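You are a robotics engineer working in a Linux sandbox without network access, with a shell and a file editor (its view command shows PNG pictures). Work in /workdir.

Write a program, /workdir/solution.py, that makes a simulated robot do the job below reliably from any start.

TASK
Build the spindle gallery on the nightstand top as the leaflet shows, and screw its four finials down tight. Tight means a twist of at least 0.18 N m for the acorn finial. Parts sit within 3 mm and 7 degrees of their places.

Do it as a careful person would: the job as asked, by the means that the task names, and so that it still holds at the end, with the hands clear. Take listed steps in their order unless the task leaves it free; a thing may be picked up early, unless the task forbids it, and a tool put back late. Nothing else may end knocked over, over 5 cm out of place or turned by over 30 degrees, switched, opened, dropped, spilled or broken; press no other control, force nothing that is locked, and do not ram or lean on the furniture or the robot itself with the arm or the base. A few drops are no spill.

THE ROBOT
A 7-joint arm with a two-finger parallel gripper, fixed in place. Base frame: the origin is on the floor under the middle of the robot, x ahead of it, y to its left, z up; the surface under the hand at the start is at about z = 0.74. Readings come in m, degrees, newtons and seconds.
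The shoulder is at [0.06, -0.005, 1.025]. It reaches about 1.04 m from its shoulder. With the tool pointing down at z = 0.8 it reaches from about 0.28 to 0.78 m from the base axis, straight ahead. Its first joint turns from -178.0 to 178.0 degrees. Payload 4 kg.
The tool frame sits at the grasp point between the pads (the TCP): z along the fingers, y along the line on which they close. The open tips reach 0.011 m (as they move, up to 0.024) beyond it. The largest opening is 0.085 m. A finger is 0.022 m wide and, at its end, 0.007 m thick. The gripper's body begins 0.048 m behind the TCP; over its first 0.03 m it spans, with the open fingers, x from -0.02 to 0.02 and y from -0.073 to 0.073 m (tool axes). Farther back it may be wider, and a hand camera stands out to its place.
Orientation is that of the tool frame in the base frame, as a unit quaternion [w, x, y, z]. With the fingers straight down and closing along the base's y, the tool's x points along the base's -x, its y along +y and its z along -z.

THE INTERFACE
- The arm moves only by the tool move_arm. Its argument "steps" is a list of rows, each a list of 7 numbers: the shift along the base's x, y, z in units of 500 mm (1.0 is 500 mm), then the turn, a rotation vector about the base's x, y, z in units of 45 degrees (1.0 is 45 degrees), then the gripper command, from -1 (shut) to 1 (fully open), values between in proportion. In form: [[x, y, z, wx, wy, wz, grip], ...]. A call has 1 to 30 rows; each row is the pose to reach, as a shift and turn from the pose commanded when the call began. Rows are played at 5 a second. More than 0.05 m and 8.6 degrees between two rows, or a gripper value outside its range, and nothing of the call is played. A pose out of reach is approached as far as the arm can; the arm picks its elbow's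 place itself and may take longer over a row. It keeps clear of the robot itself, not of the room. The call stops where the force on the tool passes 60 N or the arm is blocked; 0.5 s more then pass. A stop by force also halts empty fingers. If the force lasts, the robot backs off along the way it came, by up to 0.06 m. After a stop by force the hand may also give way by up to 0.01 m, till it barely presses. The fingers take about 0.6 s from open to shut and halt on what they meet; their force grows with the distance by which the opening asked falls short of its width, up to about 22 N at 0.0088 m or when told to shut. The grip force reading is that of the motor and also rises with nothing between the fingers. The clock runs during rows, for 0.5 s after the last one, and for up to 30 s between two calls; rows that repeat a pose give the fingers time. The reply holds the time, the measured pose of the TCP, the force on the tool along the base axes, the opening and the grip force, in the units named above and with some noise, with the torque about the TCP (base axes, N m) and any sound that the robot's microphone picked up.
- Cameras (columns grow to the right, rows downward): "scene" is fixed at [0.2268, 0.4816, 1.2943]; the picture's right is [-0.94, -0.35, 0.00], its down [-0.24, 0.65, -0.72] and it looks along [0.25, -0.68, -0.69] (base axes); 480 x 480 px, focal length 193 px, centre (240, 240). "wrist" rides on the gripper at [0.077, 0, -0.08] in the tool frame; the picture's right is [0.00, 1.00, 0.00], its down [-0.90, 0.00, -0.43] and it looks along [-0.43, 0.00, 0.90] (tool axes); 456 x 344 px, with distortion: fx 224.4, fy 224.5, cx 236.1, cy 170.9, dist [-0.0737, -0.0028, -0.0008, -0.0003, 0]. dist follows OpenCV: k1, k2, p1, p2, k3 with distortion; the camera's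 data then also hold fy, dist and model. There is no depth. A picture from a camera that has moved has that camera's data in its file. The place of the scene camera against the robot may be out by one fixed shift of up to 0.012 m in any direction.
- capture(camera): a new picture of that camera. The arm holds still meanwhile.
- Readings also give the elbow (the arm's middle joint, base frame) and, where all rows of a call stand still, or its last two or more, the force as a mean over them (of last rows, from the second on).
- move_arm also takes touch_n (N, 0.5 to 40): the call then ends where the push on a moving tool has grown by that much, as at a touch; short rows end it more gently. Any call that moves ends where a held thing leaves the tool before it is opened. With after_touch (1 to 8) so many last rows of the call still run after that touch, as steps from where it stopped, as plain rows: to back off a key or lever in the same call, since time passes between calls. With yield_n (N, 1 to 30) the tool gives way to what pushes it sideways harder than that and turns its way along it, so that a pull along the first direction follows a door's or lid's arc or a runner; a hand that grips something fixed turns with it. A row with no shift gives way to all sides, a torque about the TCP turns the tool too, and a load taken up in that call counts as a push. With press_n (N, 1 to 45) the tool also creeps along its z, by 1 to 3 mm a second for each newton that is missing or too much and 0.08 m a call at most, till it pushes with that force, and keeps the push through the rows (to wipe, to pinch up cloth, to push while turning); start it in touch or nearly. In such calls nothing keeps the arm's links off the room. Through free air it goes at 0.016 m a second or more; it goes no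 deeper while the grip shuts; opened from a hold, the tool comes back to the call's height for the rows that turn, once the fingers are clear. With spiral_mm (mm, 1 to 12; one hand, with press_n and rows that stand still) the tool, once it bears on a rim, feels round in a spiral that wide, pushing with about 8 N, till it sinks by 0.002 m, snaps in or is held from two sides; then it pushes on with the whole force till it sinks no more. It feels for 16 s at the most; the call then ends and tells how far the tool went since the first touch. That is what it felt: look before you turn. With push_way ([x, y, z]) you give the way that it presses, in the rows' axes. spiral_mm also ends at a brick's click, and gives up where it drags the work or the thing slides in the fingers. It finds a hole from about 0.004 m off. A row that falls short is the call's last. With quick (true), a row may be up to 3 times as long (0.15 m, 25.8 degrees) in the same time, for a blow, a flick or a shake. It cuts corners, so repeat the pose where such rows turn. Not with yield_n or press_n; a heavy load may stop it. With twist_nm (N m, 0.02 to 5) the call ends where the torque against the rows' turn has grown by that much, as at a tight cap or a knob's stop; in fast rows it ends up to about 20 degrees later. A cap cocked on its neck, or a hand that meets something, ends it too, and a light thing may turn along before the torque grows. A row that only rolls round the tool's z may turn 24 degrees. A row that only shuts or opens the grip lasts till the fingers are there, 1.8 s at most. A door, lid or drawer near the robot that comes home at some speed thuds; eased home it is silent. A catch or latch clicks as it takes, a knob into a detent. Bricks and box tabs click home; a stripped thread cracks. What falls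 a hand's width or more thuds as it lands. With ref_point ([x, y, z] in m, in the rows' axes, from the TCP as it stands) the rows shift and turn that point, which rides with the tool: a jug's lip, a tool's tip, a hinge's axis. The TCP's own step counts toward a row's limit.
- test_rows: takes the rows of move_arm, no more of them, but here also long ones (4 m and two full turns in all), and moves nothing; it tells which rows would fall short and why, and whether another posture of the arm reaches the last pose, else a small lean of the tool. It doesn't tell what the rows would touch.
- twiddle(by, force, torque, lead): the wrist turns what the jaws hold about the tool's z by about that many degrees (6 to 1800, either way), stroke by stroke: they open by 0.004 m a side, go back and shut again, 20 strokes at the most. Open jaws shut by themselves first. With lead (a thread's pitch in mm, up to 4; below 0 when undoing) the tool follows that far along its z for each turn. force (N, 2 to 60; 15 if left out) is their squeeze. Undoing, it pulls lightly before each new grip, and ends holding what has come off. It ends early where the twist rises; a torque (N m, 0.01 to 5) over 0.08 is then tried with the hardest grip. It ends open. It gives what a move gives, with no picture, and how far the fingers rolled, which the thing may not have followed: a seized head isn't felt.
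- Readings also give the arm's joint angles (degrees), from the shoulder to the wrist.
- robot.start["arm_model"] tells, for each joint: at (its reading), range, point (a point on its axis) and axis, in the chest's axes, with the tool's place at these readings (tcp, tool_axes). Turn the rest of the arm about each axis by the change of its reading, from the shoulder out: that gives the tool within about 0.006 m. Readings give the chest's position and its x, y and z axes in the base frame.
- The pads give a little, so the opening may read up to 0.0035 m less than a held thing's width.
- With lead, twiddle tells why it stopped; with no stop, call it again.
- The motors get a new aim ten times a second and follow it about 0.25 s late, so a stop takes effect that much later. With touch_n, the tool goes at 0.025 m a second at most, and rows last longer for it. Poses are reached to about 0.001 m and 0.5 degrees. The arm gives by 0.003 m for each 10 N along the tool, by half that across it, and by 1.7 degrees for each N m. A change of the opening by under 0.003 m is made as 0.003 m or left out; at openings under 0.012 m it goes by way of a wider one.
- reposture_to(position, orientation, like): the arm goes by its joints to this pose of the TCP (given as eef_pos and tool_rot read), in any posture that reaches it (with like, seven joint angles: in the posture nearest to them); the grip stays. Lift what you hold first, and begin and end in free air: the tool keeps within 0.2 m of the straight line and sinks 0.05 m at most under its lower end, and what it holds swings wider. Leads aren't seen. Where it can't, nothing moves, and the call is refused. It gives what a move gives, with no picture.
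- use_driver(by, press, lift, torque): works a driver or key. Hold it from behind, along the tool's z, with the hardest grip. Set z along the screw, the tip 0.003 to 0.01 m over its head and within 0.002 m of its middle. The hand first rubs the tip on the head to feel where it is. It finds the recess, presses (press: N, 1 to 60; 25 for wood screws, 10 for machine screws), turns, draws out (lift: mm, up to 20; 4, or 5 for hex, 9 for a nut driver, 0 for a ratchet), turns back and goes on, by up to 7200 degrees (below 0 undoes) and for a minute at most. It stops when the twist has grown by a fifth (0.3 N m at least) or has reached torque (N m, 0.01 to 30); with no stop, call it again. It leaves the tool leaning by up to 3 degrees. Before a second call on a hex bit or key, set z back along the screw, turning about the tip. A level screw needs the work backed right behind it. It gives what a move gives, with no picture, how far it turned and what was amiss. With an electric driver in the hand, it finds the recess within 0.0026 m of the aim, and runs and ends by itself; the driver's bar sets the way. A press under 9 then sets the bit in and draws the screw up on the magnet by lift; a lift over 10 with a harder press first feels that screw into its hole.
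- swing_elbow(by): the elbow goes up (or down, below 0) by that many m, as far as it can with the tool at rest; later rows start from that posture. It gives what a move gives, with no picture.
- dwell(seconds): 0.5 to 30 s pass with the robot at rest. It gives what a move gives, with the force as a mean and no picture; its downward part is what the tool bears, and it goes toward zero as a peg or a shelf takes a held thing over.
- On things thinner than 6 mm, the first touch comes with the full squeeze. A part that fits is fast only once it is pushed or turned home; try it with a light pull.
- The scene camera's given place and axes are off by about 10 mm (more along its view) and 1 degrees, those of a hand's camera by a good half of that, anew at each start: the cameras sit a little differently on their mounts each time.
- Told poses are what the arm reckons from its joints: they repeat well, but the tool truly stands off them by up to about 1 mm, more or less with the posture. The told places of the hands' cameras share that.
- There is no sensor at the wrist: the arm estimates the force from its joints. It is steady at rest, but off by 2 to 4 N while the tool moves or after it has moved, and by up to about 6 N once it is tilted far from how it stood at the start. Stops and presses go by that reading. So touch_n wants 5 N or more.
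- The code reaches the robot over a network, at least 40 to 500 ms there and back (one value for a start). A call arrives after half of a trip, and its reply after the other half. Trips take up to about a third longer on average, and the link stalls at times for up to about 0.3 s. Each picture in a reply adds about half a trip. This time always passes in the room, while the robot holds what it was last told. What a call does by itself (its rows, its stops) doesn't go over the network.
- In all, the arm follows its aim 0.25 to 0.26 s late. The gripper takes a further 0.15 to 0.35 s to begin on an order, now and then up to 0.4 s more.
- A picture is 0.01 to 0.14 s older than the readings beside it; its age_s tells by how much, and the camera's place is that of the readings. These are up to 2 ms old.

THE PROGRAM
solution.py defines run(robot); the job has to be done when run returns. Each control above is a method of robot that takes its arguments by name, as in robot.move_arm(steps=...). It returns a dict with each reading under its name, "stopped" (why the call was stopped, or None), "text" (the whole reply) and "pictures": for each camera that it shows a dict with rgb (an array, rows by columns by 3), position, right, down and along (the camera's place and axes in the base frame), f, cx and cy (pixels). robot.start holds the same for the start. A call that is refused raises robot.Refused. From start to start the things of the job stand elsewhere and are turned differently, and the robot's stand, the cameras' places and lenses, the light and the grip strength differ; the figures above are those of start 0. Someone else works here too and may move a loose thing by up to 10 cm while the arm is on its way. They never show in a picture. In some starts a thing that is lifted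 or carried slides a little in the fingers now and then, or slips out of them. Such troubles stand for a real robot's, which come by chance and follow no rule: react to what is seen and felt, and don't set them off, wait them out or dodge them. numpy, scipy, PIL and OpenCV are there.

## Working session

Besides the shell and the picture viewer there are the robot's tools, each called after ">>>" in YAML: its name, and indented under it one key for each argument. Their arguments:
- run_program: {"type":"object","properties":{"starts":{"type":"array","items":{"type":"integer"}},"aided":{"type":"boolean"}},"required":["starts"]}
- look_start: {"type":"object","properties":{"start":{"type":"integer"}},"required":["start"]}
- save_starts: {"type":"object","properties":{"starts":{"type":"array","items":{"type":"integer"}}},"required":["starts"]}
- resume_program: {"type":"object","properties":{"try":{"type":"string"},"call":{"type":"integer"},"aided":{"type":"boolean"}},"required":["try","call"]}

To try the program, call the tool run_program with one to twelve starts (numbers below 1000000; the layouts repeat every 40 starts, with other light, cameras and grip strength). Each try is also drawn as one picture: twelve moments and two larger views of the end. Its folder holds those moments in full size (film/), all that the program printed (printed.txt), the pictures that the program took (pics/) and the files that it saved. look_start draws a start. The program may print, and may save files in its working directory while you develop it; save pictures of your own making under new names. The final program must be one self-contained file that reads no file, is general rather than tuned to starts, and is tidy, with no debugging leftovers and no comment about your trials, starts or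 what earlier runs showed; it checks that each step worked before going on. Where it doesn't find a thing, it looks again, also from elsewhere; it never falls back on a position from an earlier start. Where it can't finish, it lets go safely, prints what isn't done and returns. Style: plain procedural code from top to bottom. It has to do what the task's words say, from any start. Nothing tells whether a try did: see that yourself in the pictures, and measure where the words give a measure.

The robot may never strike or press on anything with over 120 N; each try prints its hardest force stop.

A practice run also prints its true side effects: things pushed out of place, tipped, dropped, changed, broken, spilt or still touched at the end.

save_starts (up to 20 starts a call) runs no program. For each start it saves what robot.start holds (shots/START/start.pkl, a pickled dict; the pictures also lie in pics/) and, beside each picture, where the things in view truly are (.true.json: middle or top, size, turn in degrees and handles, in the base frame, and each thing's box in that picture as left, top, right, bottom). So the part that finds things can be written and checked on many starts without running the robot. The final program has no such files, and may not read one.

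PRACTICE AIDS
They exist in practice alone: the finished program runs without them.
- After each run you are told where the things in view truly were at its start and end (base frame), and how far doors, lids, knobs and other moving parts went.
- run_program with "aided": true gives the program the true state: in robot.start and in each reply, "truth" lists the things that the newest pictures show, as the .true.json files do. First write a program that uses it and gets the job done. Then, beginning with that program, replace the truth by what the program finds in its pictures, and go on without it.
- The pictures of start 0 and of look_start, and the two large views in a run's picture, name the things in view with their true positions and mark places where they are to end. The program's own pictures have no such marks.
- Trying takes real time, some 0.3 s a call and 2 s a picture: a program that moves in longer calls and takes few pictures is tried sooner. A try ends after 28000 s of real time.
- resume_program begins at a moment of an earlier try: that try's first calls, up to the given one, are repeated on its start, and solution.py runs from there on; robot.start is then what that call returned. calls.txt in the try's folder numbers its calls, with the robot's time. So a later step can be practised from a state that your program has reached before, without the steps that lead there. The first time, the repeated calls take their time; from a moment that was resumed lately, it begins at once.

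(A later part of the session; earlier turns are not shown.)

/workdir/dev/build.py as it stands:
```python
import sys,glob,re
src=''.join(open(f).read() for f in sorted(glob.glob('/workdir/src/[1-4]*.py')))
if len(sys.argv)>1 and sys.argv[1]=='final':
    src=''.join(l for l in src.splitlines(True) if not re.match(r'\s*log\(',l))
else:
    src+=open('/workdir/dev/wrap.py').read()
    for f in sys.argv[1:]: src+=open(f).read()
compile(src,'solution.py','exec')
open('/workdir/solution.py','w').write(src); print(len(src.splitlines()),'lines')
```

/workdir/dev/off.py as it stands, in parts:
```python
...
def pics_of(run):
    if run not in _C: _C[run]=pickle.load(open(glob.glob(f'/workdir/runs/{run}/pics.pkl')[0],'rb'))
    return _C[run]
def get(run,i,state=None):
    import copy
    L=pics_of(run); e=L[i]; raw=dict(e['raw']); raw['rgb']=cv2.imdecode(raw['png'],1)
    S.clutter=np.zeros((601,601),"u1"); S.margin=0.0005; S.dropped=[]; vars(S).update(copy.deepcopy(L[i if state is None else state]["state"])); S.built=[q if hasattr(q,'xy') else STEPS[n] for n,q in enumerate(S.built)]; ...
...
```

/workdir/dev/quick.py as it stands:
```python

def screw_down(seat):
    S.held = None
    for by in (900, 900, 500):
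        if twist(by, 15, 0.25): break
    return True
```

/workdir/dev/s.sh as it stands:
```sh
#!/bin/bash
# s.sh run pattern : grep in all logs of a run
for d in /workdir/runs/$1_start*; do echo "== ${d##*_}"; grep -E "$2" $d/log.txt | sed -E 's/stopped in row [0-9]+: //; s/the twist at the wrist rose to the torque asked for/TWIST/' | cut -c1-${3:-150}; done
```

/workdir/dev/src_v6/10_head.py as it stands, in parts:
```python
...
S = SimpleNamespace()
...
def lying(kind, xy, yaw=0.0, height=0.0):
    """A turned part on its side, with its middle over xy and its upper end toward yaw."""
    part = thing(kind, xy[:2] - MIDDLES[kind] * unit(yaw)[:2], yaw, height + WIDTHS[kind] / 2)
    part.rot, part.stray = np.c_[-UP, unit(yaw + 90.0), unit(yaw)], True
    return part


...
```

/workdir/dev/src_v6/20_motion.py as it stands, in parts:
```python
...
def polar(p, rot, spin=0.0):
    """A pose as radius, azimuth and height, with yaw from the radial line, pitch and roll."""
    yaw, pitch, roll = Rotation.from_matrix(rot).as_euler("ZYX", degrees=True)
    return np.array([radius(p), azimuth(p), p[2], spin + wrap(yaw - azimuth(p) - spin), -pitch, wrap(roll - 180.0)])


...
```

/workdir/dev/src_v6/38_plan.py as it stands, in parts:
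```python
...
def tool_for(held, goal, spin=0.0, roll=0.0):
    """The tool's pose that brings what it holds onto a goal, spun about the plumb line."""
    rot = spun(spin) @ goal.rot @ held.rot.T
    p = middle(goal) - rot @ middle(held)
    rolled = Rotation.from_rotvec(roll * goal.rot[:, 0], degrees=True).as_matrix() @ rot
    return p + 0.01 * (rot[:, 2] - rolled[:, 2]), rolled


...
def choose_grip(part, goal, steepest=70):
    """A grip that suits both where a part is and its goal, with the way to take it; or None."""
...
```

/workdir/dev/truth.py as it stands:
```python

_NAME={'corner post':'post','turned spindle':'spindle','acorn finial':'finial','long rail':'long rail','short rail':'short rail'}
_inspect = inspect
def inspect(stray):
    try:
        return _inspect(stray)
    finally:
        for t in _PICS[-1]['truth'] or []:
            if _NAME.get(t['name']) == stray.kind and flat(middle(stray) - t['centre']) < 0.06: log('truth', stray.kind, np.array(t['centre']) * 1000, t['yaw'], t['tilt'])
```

View /workdir/dev/o.png

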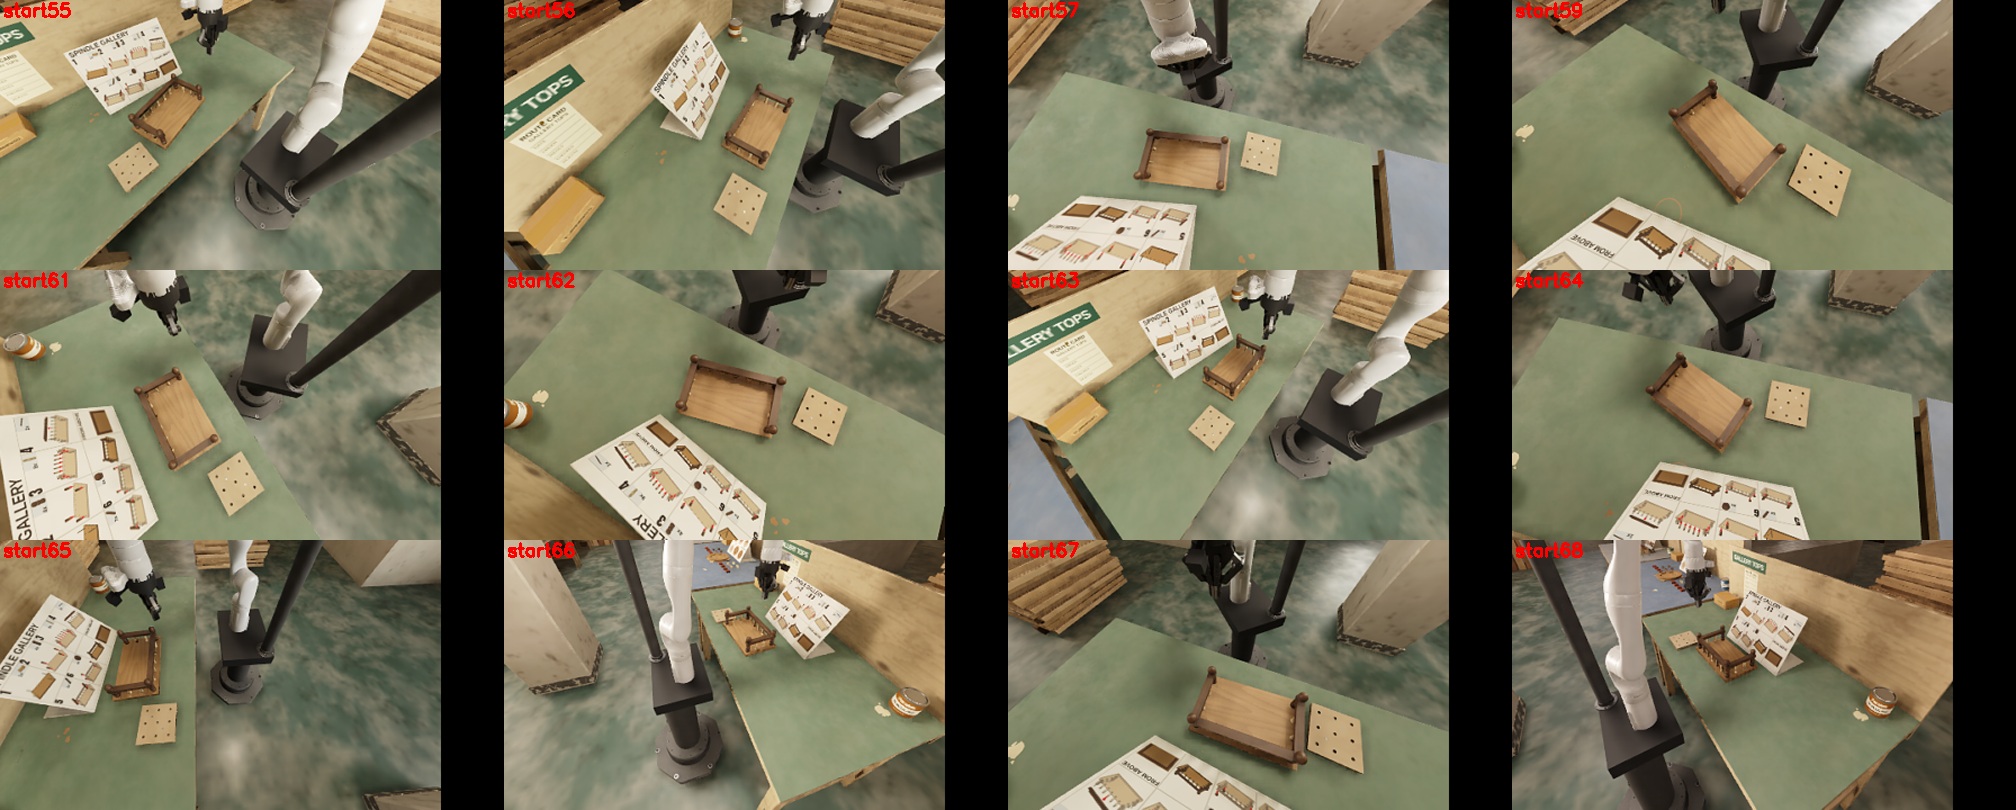

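```bash
cd /workdir && awk '/c4[5-9][0-9]|c5[0-9][0-9]/' runs/049_start57/log.txt | cut -c1-190 | head -120
```

```text
[c452 p64] probe [-1.2  0. ] [ 1.27  1.5  -2.11] None (-1.1 -0.8 4.6)
[c458 p64] probe [-0.6  -1.04] [-0.33  1.5  -2.01] stopped in row 13: TOUCH (0.2 -0.5 1.4)
[c462 p64] probe [ 0.6  -1.04] [-0.43  0.5  -1.81] stopped in row 13: TOUCH (-1.5 -0.8 1.6)
[c465 p64] probe [2.3 0. ] [-1.43 -1.5  -2.41] None (-2.4 -3 5.9)
[c471 p64] probe [1.86 1.35] [-1.03 -2.6  -2.61] stopped in row 12: TOUCH (-0.5 -0.9 0.1)
[c477 p64] probe [0.71 2.19] [ 1.87 -2.2  -3.61] None (-1 0.1 3.8)
[c482 p64] probe [-0.71  2.19] [ 2.67 -0.6  -3.11] stopped in row 11: TOUCH (-0.3 -0.9 0.4)
[c488 p64] probe [-1.86  1.35] [ 2.87  0.7  -2.01] stopped in row 12: TOUCH (-1.2 -0.4 0.4)
[c491 p64] probe [-2.3  0. ] [ 1.37  2.   -2.01] stopped in row 13: TOUCH (0.9 -1.7 -0.3)
[c496 p64] probe [-1.86 -1.35] [ 0.97  2.4  -1.91] stopped in row 13: TOUCH (0.1 -1.7 -0.3)
[c499 p64] probe [-0.71 -2.19] [-1.53  2.1  -2.01] stopped in row 14: TOUCH (-1.2 -0.8 1.3)
[c502 p64] probe [ 0.71 -2.19] [-2.03  0.9  -2.01] stopped in row 14: TOUCH (1.2 -0.4 1.1)
[c507 p64] probe [ 1.86 -1.35] [-2.23 -0.4  -1.81] stopped in row 13: TOUCH (0.1 -0.6 1.6)
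[c508 p64] TROUBLE in put_in a short rail does not go on
[c508 p64] TROUBLE a short rail does not go on 
[c508 p64] STEP short rail (-0.135 0) 1 986.2
[c528 p74] leaflet 0.893
[c528 p74] survey {'post': 0, 'spindle': 0, 'long rail': 0, 'short rail': 0, 'finial': 0}
[c530 p75] sight top 1 0.515 [-0.72 -0.21] 0.097
[c530 p75] in hand [-0.21  0.02 -0.06] [-35.68  -0.    26.36] [234.46 150.6 ]
[c534 p75] probe [0. 0.] [ 0.1   0.32 -2.14] stopped in row 7: TOUCH (0 -1.3 1)
[c537 p75] probe [1.2 0. ] [-0.7  -0.78 -2.24] stopped in row 13: TOUCH (-0.8 0 1.3)
[c540 p75] probe [0.6  1.04] [ 0.6  -1.08 -6.54] None (-0.2 -1.5 0.1)
[c543 p75] seated [ 0.9  -0.68 -0.64] None (-1.2 -0.9 9.8)
[c548 p75] height 0.477 stopped in row 17: TOUCH (-0.6 -0.5 0.5)
[c552 p75] height 0.377 stopped in row 15: TOUCH (0 -0.7 0.7)
[c553 p75] STEP short rail (0.135 0) 0 1078.7
[c555 p76] sight short rail 0.936 0.256 [-0.2   0.01] -0.0257
[c555 p76] notch [  0.49  36.27   0.85 -90.55 -12.     0.  ] [-0.03  0.3 ] 0
[c557 p77] sight short rail 0.988 0.218 [ 0.   -0.43] -0.0387
[c563 p77] gripped short rail 0.00684 0 6 0.036 0.0224 [0.59 0.38 0.33] [ 0.49 43.36  0.77 -7.7  -0.    6.  ] 1097.8
[c564 p78] in hand [ 0.35 -0.31  0.  ] [-0.7  -0.   29.55] [233.89  85.66]
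[c569 p79] sight top 1 0.205 [1.32 0.58] 0.021
[c569 p79] in hand [-0.42 -0.29 -0.  ] [-0.35 -0.   29.55] [233.88  84.73]
[c573 p79] probe [0. 0.] [ 0.15  0.03 -5.79] None (-0.4 -0.3 0.3)
[c576 p79] seated [ 0.15  0.63 -0.09] None (0 -2.6 12.6)
[c582 p79] height 0.377 stopped in row 16: TOUCH (0.1 -0.4 0.5)
[c586 p79] height 0.277 stopped in row 15: TOUCH (0.1 -1.4 1.2)
[c587 p79] STEP finial (-0.135 0.072) 0 1154.9
[c589 p80] sight finial 0.923 0.403 [-0.94 -0.1 ] 0
[c595 p80] gripped finial 0.0275 250 0 0.04 0.0256 [-0.12 -0.04  0.16] [ 0.38 21.03  0.77  4.45 -0.    0.  ] 1169.6
```

```bash
cd /workdir && dev/s.sh 049 "twiddle 45" | cut -c1-130 | head -100; grep -h "hand" runs/049_start55/log.txt | head -20
```

```text
== start55
[c496 p70] twiddle 45 0.25 [575.16 424.56 851.19] TWIST 2 2
[c525 p73] twiddle 45 0.25 [644.26 163.64 851.09] TWIST 2 2
[c554 p76] twiddle 45 0.25 [435.23 388.02 851.59] TWIST 2 2
[c583 p79] twiddle 45 0.25 [505.46 126.78 851.03] TWIST 33 2
[c585 p79] twiddle 45 0.23 [505.66 126.78 850.93] TWIST 1 2
== start56
[c490 p70] twiddle 45 0.25 [527.16 367.04 851.2 ] TWIST 1 2
[c520 p73] twiddle 45 0.25 [526.36  96.75 851.66] TWIST 2 2
[c556 p76] twiddle 45 0.25 [384.38 367.15 851.36] TWIST 2 2
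[c600 p79] twiddle 45 0.25 [379.81  96.92 850.38] TWIST 1 2
== start57
[c612 p82] twiddle 45 0.25 [366.92 388.37 851.29] TWIST 1 2
[c643 p85] twiddle 45 0.25 [149.49 544.57 851.19] TWIST 2 2
[c672 p88] twiddle 45 0.25 [452.99 501.92 851.01] TWIST 1 2
[c698 p91] twiddle 45 0.25 [235.64 660.68 851.32] TWIST 1 2
== start59
[c531 p84] twiddle 45 0.25 [351.95 636.82 851.47] TWIST 1 2
[c566 p87] twiddle 45 0.25 [494.28 405.33 851.29] None 45 2
[c568 p87] twiddle 45 0.23 [494.48 407.53 851.39] None 45 1
[c570 p87] twiddle 45 0.21 [493.98 407.03 851.09] TWIST 19 2
[c599 p90] twiddle 45 0.25 [228.72 561.13 851.75] TWIST 2 2
[c631 p93] twiddle 45 0.25 [369.39 331.68 851.38] TWIST 1 2
== start61
[c1127 p214] twiddle 45 0.25 [319.89 564.55 850.81] TWIST 7 2
[c1159 p217] twiddle 45 0.25 [510.95 376.45 850.68] TWIST 1 2
[c1189 p220] twiddle 45 0.25 [217.52 463.61 851.21] TWIST 1 2
[c1219 p223] twiddle 45 0.25 [409.25 273.3  850.77] TWIST 11 2
== start62
[c654 p124] twiddle 45 0.25 [420.55 415.46 851.54] TWIST 1 2
[c687 p127] twiddle 45 0.25 [187.73 552.3  850.46] TWIST 1 2
[c735 p132] twiddle 45 0.25 [494.18 539.03 851.83] TWIST 1 2
[c775 p137] twiddle 45 0.25 [261.81 675.61 851.45] TWIST 1 2
== start63
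[c604 p91] twiddle 45 0.25 [466.95  34.82 850.49] TWIST 1 2
[c635 p94] twiddle 45 0.25 [462.17 305.09 851.49] TWIST 1 2
[c667 p97] twiddle 45 0.25 [611.21  39.74 852.39] TWIST 21 2
[c669 p97] twiddle 45 0.23 [610.31  38.94 851.09] TWIST 1 2
[c732 p111] twiddle 45 0.25 [604.14 309.43 851.53] TWIST 1 2
== start64
[c609 p106] twiddle 45 0.25 [418.82 608.02 851.18] TWIST 1 2
[c639 p109] twiddle 45 0.25 [524.7  357.71 850.69] TWIST 1 2
[c672 p112] twiddle 45 0.25 [285.92 550.64 851.67] TWIST 1 2
[c702 p115] twiddle 45 0.25 [391.65 301.21 850.96] TWIST 1 2
== start65
[c522 p75] twiddle 45 0.25 [495.36  73.08 850.59] TWIST 1 2
[c558 p78] twiddle 45 0.25 [471.52 342.65 851.  ] TWIST 1 2
[c589 p81] twiddle 45 0.25 [638.72  85.85 850.77] None 45 2
[c591 p81] twiddle 45 0.23 [638.72  85.95 850.87] TWIST 1 2
[c621 p84] twiddle 45 0.25 [615.12 354.83 851.58] TWIST 1 2
== start66
[c486 p70] twiddle 45 0.25 [520.64 329.53 851.62] TWIST 2 2
[c517 p73] twiddle 45 0.25 [547.18  59.79 851.12] TWIST 1 2
[c545 p76] twiddle 45 0.25 [377.86 315.19 850.96] None 45 1
[c550 p76] twiddle 45 0.23 [377.76 315.99 851.26] TWIST 10 2
[c584 p79] twiddle 45 0.25 [402.21  46.71 851.46] TWIST 11 2
== start67
[c519 p81] twiddle 45 0.25 [233.86 683.02 851.37] TWIST 1 2
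[c546 p84] twiddle 45 0.25 [440.94 510.61 851.3 ] None 45 2
[c548 p84] twiddle 45 0.23 [441.94 510.81 850.3 ] None 45 1
[c551 p84] twiddle 45 0.21 [442.04 510.61 851.4 ] TWIST 20 2
[c555 p84] twiddle 45 0.2 [441.74 511.71 851.1 ] TWIST 1 2
[c589 p87] twiddle 45 0.25 [142.03 573.83 851.26] TWIST 1 2
[c622 p90] twiddle 45 0.25 [349.32 399.34 851.24] TWIST 33 2
[c624 p90] twiddle 45 0.23 [348.12 398.44 851.44] TWIST 1 2
== start68
[c499 p70] twiddle 45 0.25 [442.26  29.36 851.06] None 45 2
[c501 p70] twiddle 45 0.23 [442.76  27.96 849.66] None 45 1
[c503 p70] twiddle 45 0.21 [443.46  28.46 850.86] None 45 1
[c505 p70] twiddle 45 0.2 [443.46  27.66 850.76] None 45 2
[c507 p70] twiddle 45 0.2 [443.56  27.86 850.96] TWIST 2 2
[c535 p73] twiddle 45 0.25 [433.96 297.6  851.06] TWIST 1 2
[c564 p76] twiddle 45 0.25 [586.49  33.7  851.43] None 45 3
[c566 p76] twiddle 45 0.23 [585.49  32.6  851.33] TWIST 1 2
[c604 p79] twiddle 45 0.25 [577.11 303.59 850.33] None 45 2
[c606 p79] twiddle 45 0.23 [576.91 304.09 851.03] TWIST 33 2
[c611 p79] twiddle 45 0.21 [576.91 304.09 850.83] TWIST 1 2
[c45 p19] in hand [-1.01  0.44 -0.  ] [-0.01 -0.   44.91] [236.04 253.79]
[c49 p20] in hand [-0.05  0.   -0.  ] [-1.02  0.44 44.91] [237.   255.35]
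[c72 p22] in hand [-0.51  0.49  0.  ] [-0.2 -0.  44.8] [236.05 254.27]
[c76 p23] in hand [-0.02 -0.   -0.  ] [-0.71  0.49 44.8 ] [237.11 255.04]
[c102 p25] in hand [-1.15  0.41 -0.  ] [ 0.07 -0.   44.8 ] [236.04 253.84]
[c107 p26] in hand [ 0.08 -0.03 -0.  ] [-1.08  0.41 44.8 ] [236.94 255.62]
[c129 p28] in hand [-0.89  0.33 -0.  ] [-0.11 -0.   45.04] [236.04 253.73]
[c133 p29] in hand [ 0.09 -0.34  0.  ] [-1.    0.33 45.04] [236.75 255.1 ]
[c370 p58] in hand [0.19 0.07 0.  ] [-60.59  -0.    26.57] [234.26  78.21]
[c374 p59] in hand None [-60.41  -0.    26.57] [234.26  77.74]
[c405 p62] in hand [ 0.21  0.28 -0.  ] [-0.55 -0.   26.74] [234.4   87.12]
[c409 p63] in hand [-0.17  0.31 -0.  ] [-0.34 -0.   26.74] [234.4   86.55]
[c438 p66] in hand [-0.52  0.23 -0.  ] [-0.15 -0.   26.78] [234.39  86.02]
[c442 p67] in hand [0.2  0.35 0.  ] [-0.67 -0.   26.78] [234.41  87.42]
```

```bash
cd /workdir && awk -F'[c ]' '{n=$2+0} n>=395 && n<=452' runs/049_start57/log.txt | cut -c1-190 | head -60; echo; awk -F'[c ]' '{n=$2+0} n>=440 && n<=860' runs/049_start61/log.txt | grep -v "probe\|sight\|height" | cut -c1-170 | head -150
```

```text
[c398 p60] probe [0. 0.] [-0.35 -0.02 -6.6 ] None (-1.3 -0.3 0.3)
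[c401 p60] seated [-0.25  0.28  0.3 ] stopped in row 15: TOUCH (-0.6 -1.3 1.4)
[c406 p60] height 0.524 stopped in row 14: TOUCH (-0.7 -0.7 1.1)
[c410 p60] height 0.224 stopped in row 16: TOUCH (-1.1 0.4 0.4)
[c411 p60] STEP short rail (-0.135 0) 0 825.2
[c413 p61] sight short rail 0.941 0.264 [ 0.58 -1.  ] 0.0963
[c413 p61] notch [  0.47  40.52   0.85  98.53 -12.     0.  ] [0.02 0.34] 0
[c417 p62] sight short rail 0.953 0.288 [-0.8   0.65] -0.187
[c424 p62] gripped short rail 0.0288 0 12 0.036 0.0228 [-0.13  0.07  0.81] [   0.46   32.03    0.77 -159.88   14.66  -12.41] 851.2
[c425 p63] in hand [-0.14 -0.29 -0.04] [-35.49  -0.    26.41] [234.46 150.22]
[c430 p64] sight top 1 0.416 [-0.82 -0.26] -0.0706
[c430 p64] in hand [-0.04 -0.36 -0.01] [-35.63  -0.    26.37] [234.46 150.51]
[c437 p64] probe [0. 0.] [-0.03  0.   -2.51] None (-1.3 -0.2 4.3)
[c443 p64] probe [1.2 0. ] [-0.73 -0.5  -2.71] None (0.3 -0.7 4)
[c446 p64] probe [0.6  1.04] [ 0.47 -1.   -3.11] stopped in row 12: TOUCH (-0.9 0.1 1)
[c449 p64] probe [-0.6   1.04] [ 1.37 -0.9  -3.51] stopped in row 13: TOUCH (-0.6 -0.7 1)
[c452 p64] probe [-1.2  0. ] [ 1.27  1.5  -2.11] None (-1.1 -0.8 4.6)

[c447 p87] found spindle [336.41 704.12 746.49] 0.568 lying stray
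[c447 p87] found spindle [243.41 538.22 746.49] 0.408 lying stray
[c447 p87] survey {'post': 0, 'spindle': 0, 'long rail': 0, 'short rail': 0, 'finial': 0}
[c454 p90] inspect spindle [241.41 533.42 746.49] 129.0 0.499 lying 3
[c461 p90] ground [-0.31 -0.66 -0.83] stopped in row 10: TOUCH (-0.5 -0.1 0.7)
[c465 p90] gripped spindle 0.00533 0 0 0.022 0.0127 [ 0.39  0.14 -0.1 ] [ 0.57 71.8   0.77 57.16 -0.    0.  ] 953.4
[c470 p90] put down spindle None [-0.29 -0.05 -0.93] [ 0.63 99.11  0.77 29.85 -0.    0.  ] 0.0623 stopped in row 14: TOUCH
[c484 p91] gripped spindle 0.0222 40 0 0.027 0.0127 [-0.58  0.25 -0.15] [ 0.64 84.93  0.8   0.09 -0.    0.  ] 985.7
[c499 p93] STEP spindle (0.135 0.024) 0 1016.1
[c506 p96] inspect spindle [-36.89 619.92 746.49] 129.0 0.739 lying 3
[c512 p96] ground [ 0.35  0.09 -0.79] stopped in row 10: TOUCH (1.3 -0.8 0.2)
[c514 p96] gripped spindle 0.0224 180 0 0.027 0 [-0.05 -0.11 -0.25] [ 0.6  97.1   0.77 31.86 20.    0.  ] 1049.3
[c516 p96] TROUBLE the grip missed a spindle 
[c516 p96] STEP spindle (0.135 0.024) 1 1053.0
[c536 p106] leaflet 0.827
[c536 p106] found spindle [336.41 704.92 746.49] 0.485 lying stray
[c536 p106] survey {'post': 0, 'spindle': 1, 'long rail': 0, 'short rail': 0, 'finial': 0}
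[c556 p116] leaflet 0.82
[c570 p122] found spindle [336.41 704.12 746.49] 0.568 lying stray
[c570 p122] found spindle [-21.49 699.12 746.49] 0.496 lying stray
[c570 p122] survey {'post': 0, 'spindle': 0, 'long rail': 0, 'short rail': 0, 'finial': 0}
[c577 p125] inspect spindle [-21.49 699.12 746.49] 146.0 0.747 lying 3
[c585 p125] ground [ 0.21  0.05 -0.99] None (0.8 -2 4.3)
[c587 p125] gripped spindle 0.0228 180 0 0.027 0.0127 [ 0.01  0.95 -0.71] [   0.7    95.84    0.77 -129.87  -30.      0.  ] 1196.0
[c608 p126] put down spindle (-0.045 -0.045) [1.67 0.86 2.68] [  0.5   85.74   0.8  -60.77  60.     0.  ] 0.0152 stopped in row 19: TOUCH
[c613 p126] straighten 0.064 0.03 [ 0.52 83.64  0.8   6.36 -0.    0.  ] [-0.76 -0.35 -0.28] 0.0167
[c617 p126] straighten 0.064 0.03 [  0.52  83.64   0.8  -83.64  -0.     0.  ] [ 0.14 -0.45 -0.58] 0.0167
[c626 p127] gripped spindle 0.0222 40 0 0.027 0.0127 [-0.04  0.05  0.3 ] [ 0.51 83.65  0.8   1.35 -0.    0.  ] 1274.3
[c644 p129] STEP spindle (0.135 -0.024) 0 1308.4
[c650 p132] inspect spindle [337.21 704.12 746.49] 151.8 0.729 lying 3
[c654 p132] ground [-0.16  0.53 -0.59] None (-0.4 -2.1 4.2)
[c657 p132] gripped spindle 0.00411 0 0 0.077 0.0567 [0.64 1.33 0.7 ] [ 0.74 68.65  0.76 -6.89 30.    0.  ] 1340.2
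[c659 p132] TROUBLE the grip missed a spindle 
[c659 p132] STEP spindle (0.135 -0.024) 1 1344.1
[c679 p142] leaflet 0.823
[c679 p142] survey {'post': 0, 'spindle': 1, 'long rail': 0, 'short rail': 0, 'finial': 0}
[c699 p152] leaflet 0.816
[c713 p158] found spindle [335.71 707.42 746.49] 0.474 lying stray
[c713 p158] survey {'post': 0, 'spindle': 0, 'long rail': 0, 'short rail': 0, 'finial': 0}
[c719 p161] inspect spindle [336.51 707.42 746.49] 146.6 0.707 lying 3
[c723 p161] ground [-0.11 -0.25 -0.56] stopped in row 13: TOUCH (0 -1.8 0.9)
[c725 p161] gripped spindle 0.00549 0 0 0.077 0 [0.49 0.45 4.8 ] [  0.74  68.9    0.76 -12.29  30.     0.  ] 1481.0
[c727 p161] TROUBLE the grip missed a spindle 
[c727 p161] STEP spindle (0.135 -0.024) 2 1485.4
[c747 p171] leaflet 0.817
[c747 p171] survey {'post': 0, 'spindle': 1, 'long rail': 0, 'short rail': 0, 'finial': 0}
[c767 p181] leaflet 0.805
[c781 p187] found spindle [333.11 722.42 746.49] 0.385 lying stray
[c781 p187] survey {'post': 0, 'spindle': 0, 'long rail': 0, 'short rail': 0, 'finial': 0}
[c787 p190] inspect spindle [333.11 722.42 746.49] 136.5 0.714 lying 3
[c792 p190] ground [ 0.37  0.21 -0.55] stopped in row 14: TOUCH (-0.2 -2.5 1.9)
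[c794 p190] gripped spindle 0.00637 0 0 0.077 0.0629 [ 0.17 -0.29 -0.65] [  0.76  69.63   0.76 156.83 -15.     0.  ] 1631.2
[c800 p190] put down spindle None [ 0.66  0.04 -0.55] [  0.63  97.93   0.76 -51.47 -15.     0.  ] 0.0188 stopped in row 14: TOUCH
[c809 p193] inspect spindle [-34.89 619.92 746.49] -43.5 0.774 lying 3
[c814 p193] ground [ 0.02  0.23 -0.62] stopped in row 10: TOUCH (1.2 0.2 -0.7)
[c817 p193] gripped spindle 0.0228 0 0 0.027 0.0127 [ 0.02 -0.17 -0.31] [   0.62   97.96    0.77 -141.5   -30.      0.  ] 1686.9
[c833 p194] put down spindle (-0.045 -0.045) [-0.45  0.56  1.5 ] [  0.5   85.75   0.8  -60.63  60.     0.  ] 0.0158 stopped in row 19: TOUCH
[c838 p194] straighten 0.064 0.03 [ 0.51 83.64  0.8   6.41 -0.    0.  ] [ 0.43 -0.35  0.39] 0.017
[c842 p194] straighten 0.064 0.03 [  0.51  83.64   0.8  -83.59  -0.     0.  ] [-0.17 -0.05 -0.31] 0.0177
[c849 p195] gripped spindle 0.0222 40 0 0.027 0.0127 [0.33 0.31 0.69] [ 0.51 83.64  0.8   1.41 -0.    0.  ] 1759.4
```

```bash
cd /workdir && cat > dev/t55.py <<'E'
exec(open('/workdir/dev/off.py').read())
p=get('048_start113',357); S.surface=pics_of('048_start113')[357]['surface']
S.loose=[q for q in S.loose if not q.stray]
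for yaw in (-150,-120,-90,-60,-30,0,30,60,90,120,150,180):
    part=lying('finial',np.array([0.6617,0.5372]),yaw)
    S.margin=0.0005
    g=choose_grip(part,part)
    print(yaw, g and (round(g[1].free,4), np.round(polar(*tool_for(g[0],part,g[1].spin)),2)))
E
python3 dev/t55.py 2>&1 | tail -14; python3 dev/build.py dev/truth.py dev/quick.py dev/slip.py
```

```text
-150 None
-120 (np.float64(0.0011), array([ 0.8 , 41.16,  0.77, 43.84, 30.  ,  0.  ]))
-90 (np.float64(0.0179), array([   0.8 ,   40.9 ,    0.77, -130.9 ,  -40.  ,    0.  ]))
-60 None
-30 None
0 None
30 None
60 (np.float64(0.0011), array([ 0.8 , 41.16,  0.77, 43.84, 30.  ,  0.  ]))
90 (np.float64(0.0179), array([   0.8 ,   40.9 ,    0.77, -130.9 ,  -40.  ,   -0.  ]))
120 None
150 None
180 None
1799 lines
```

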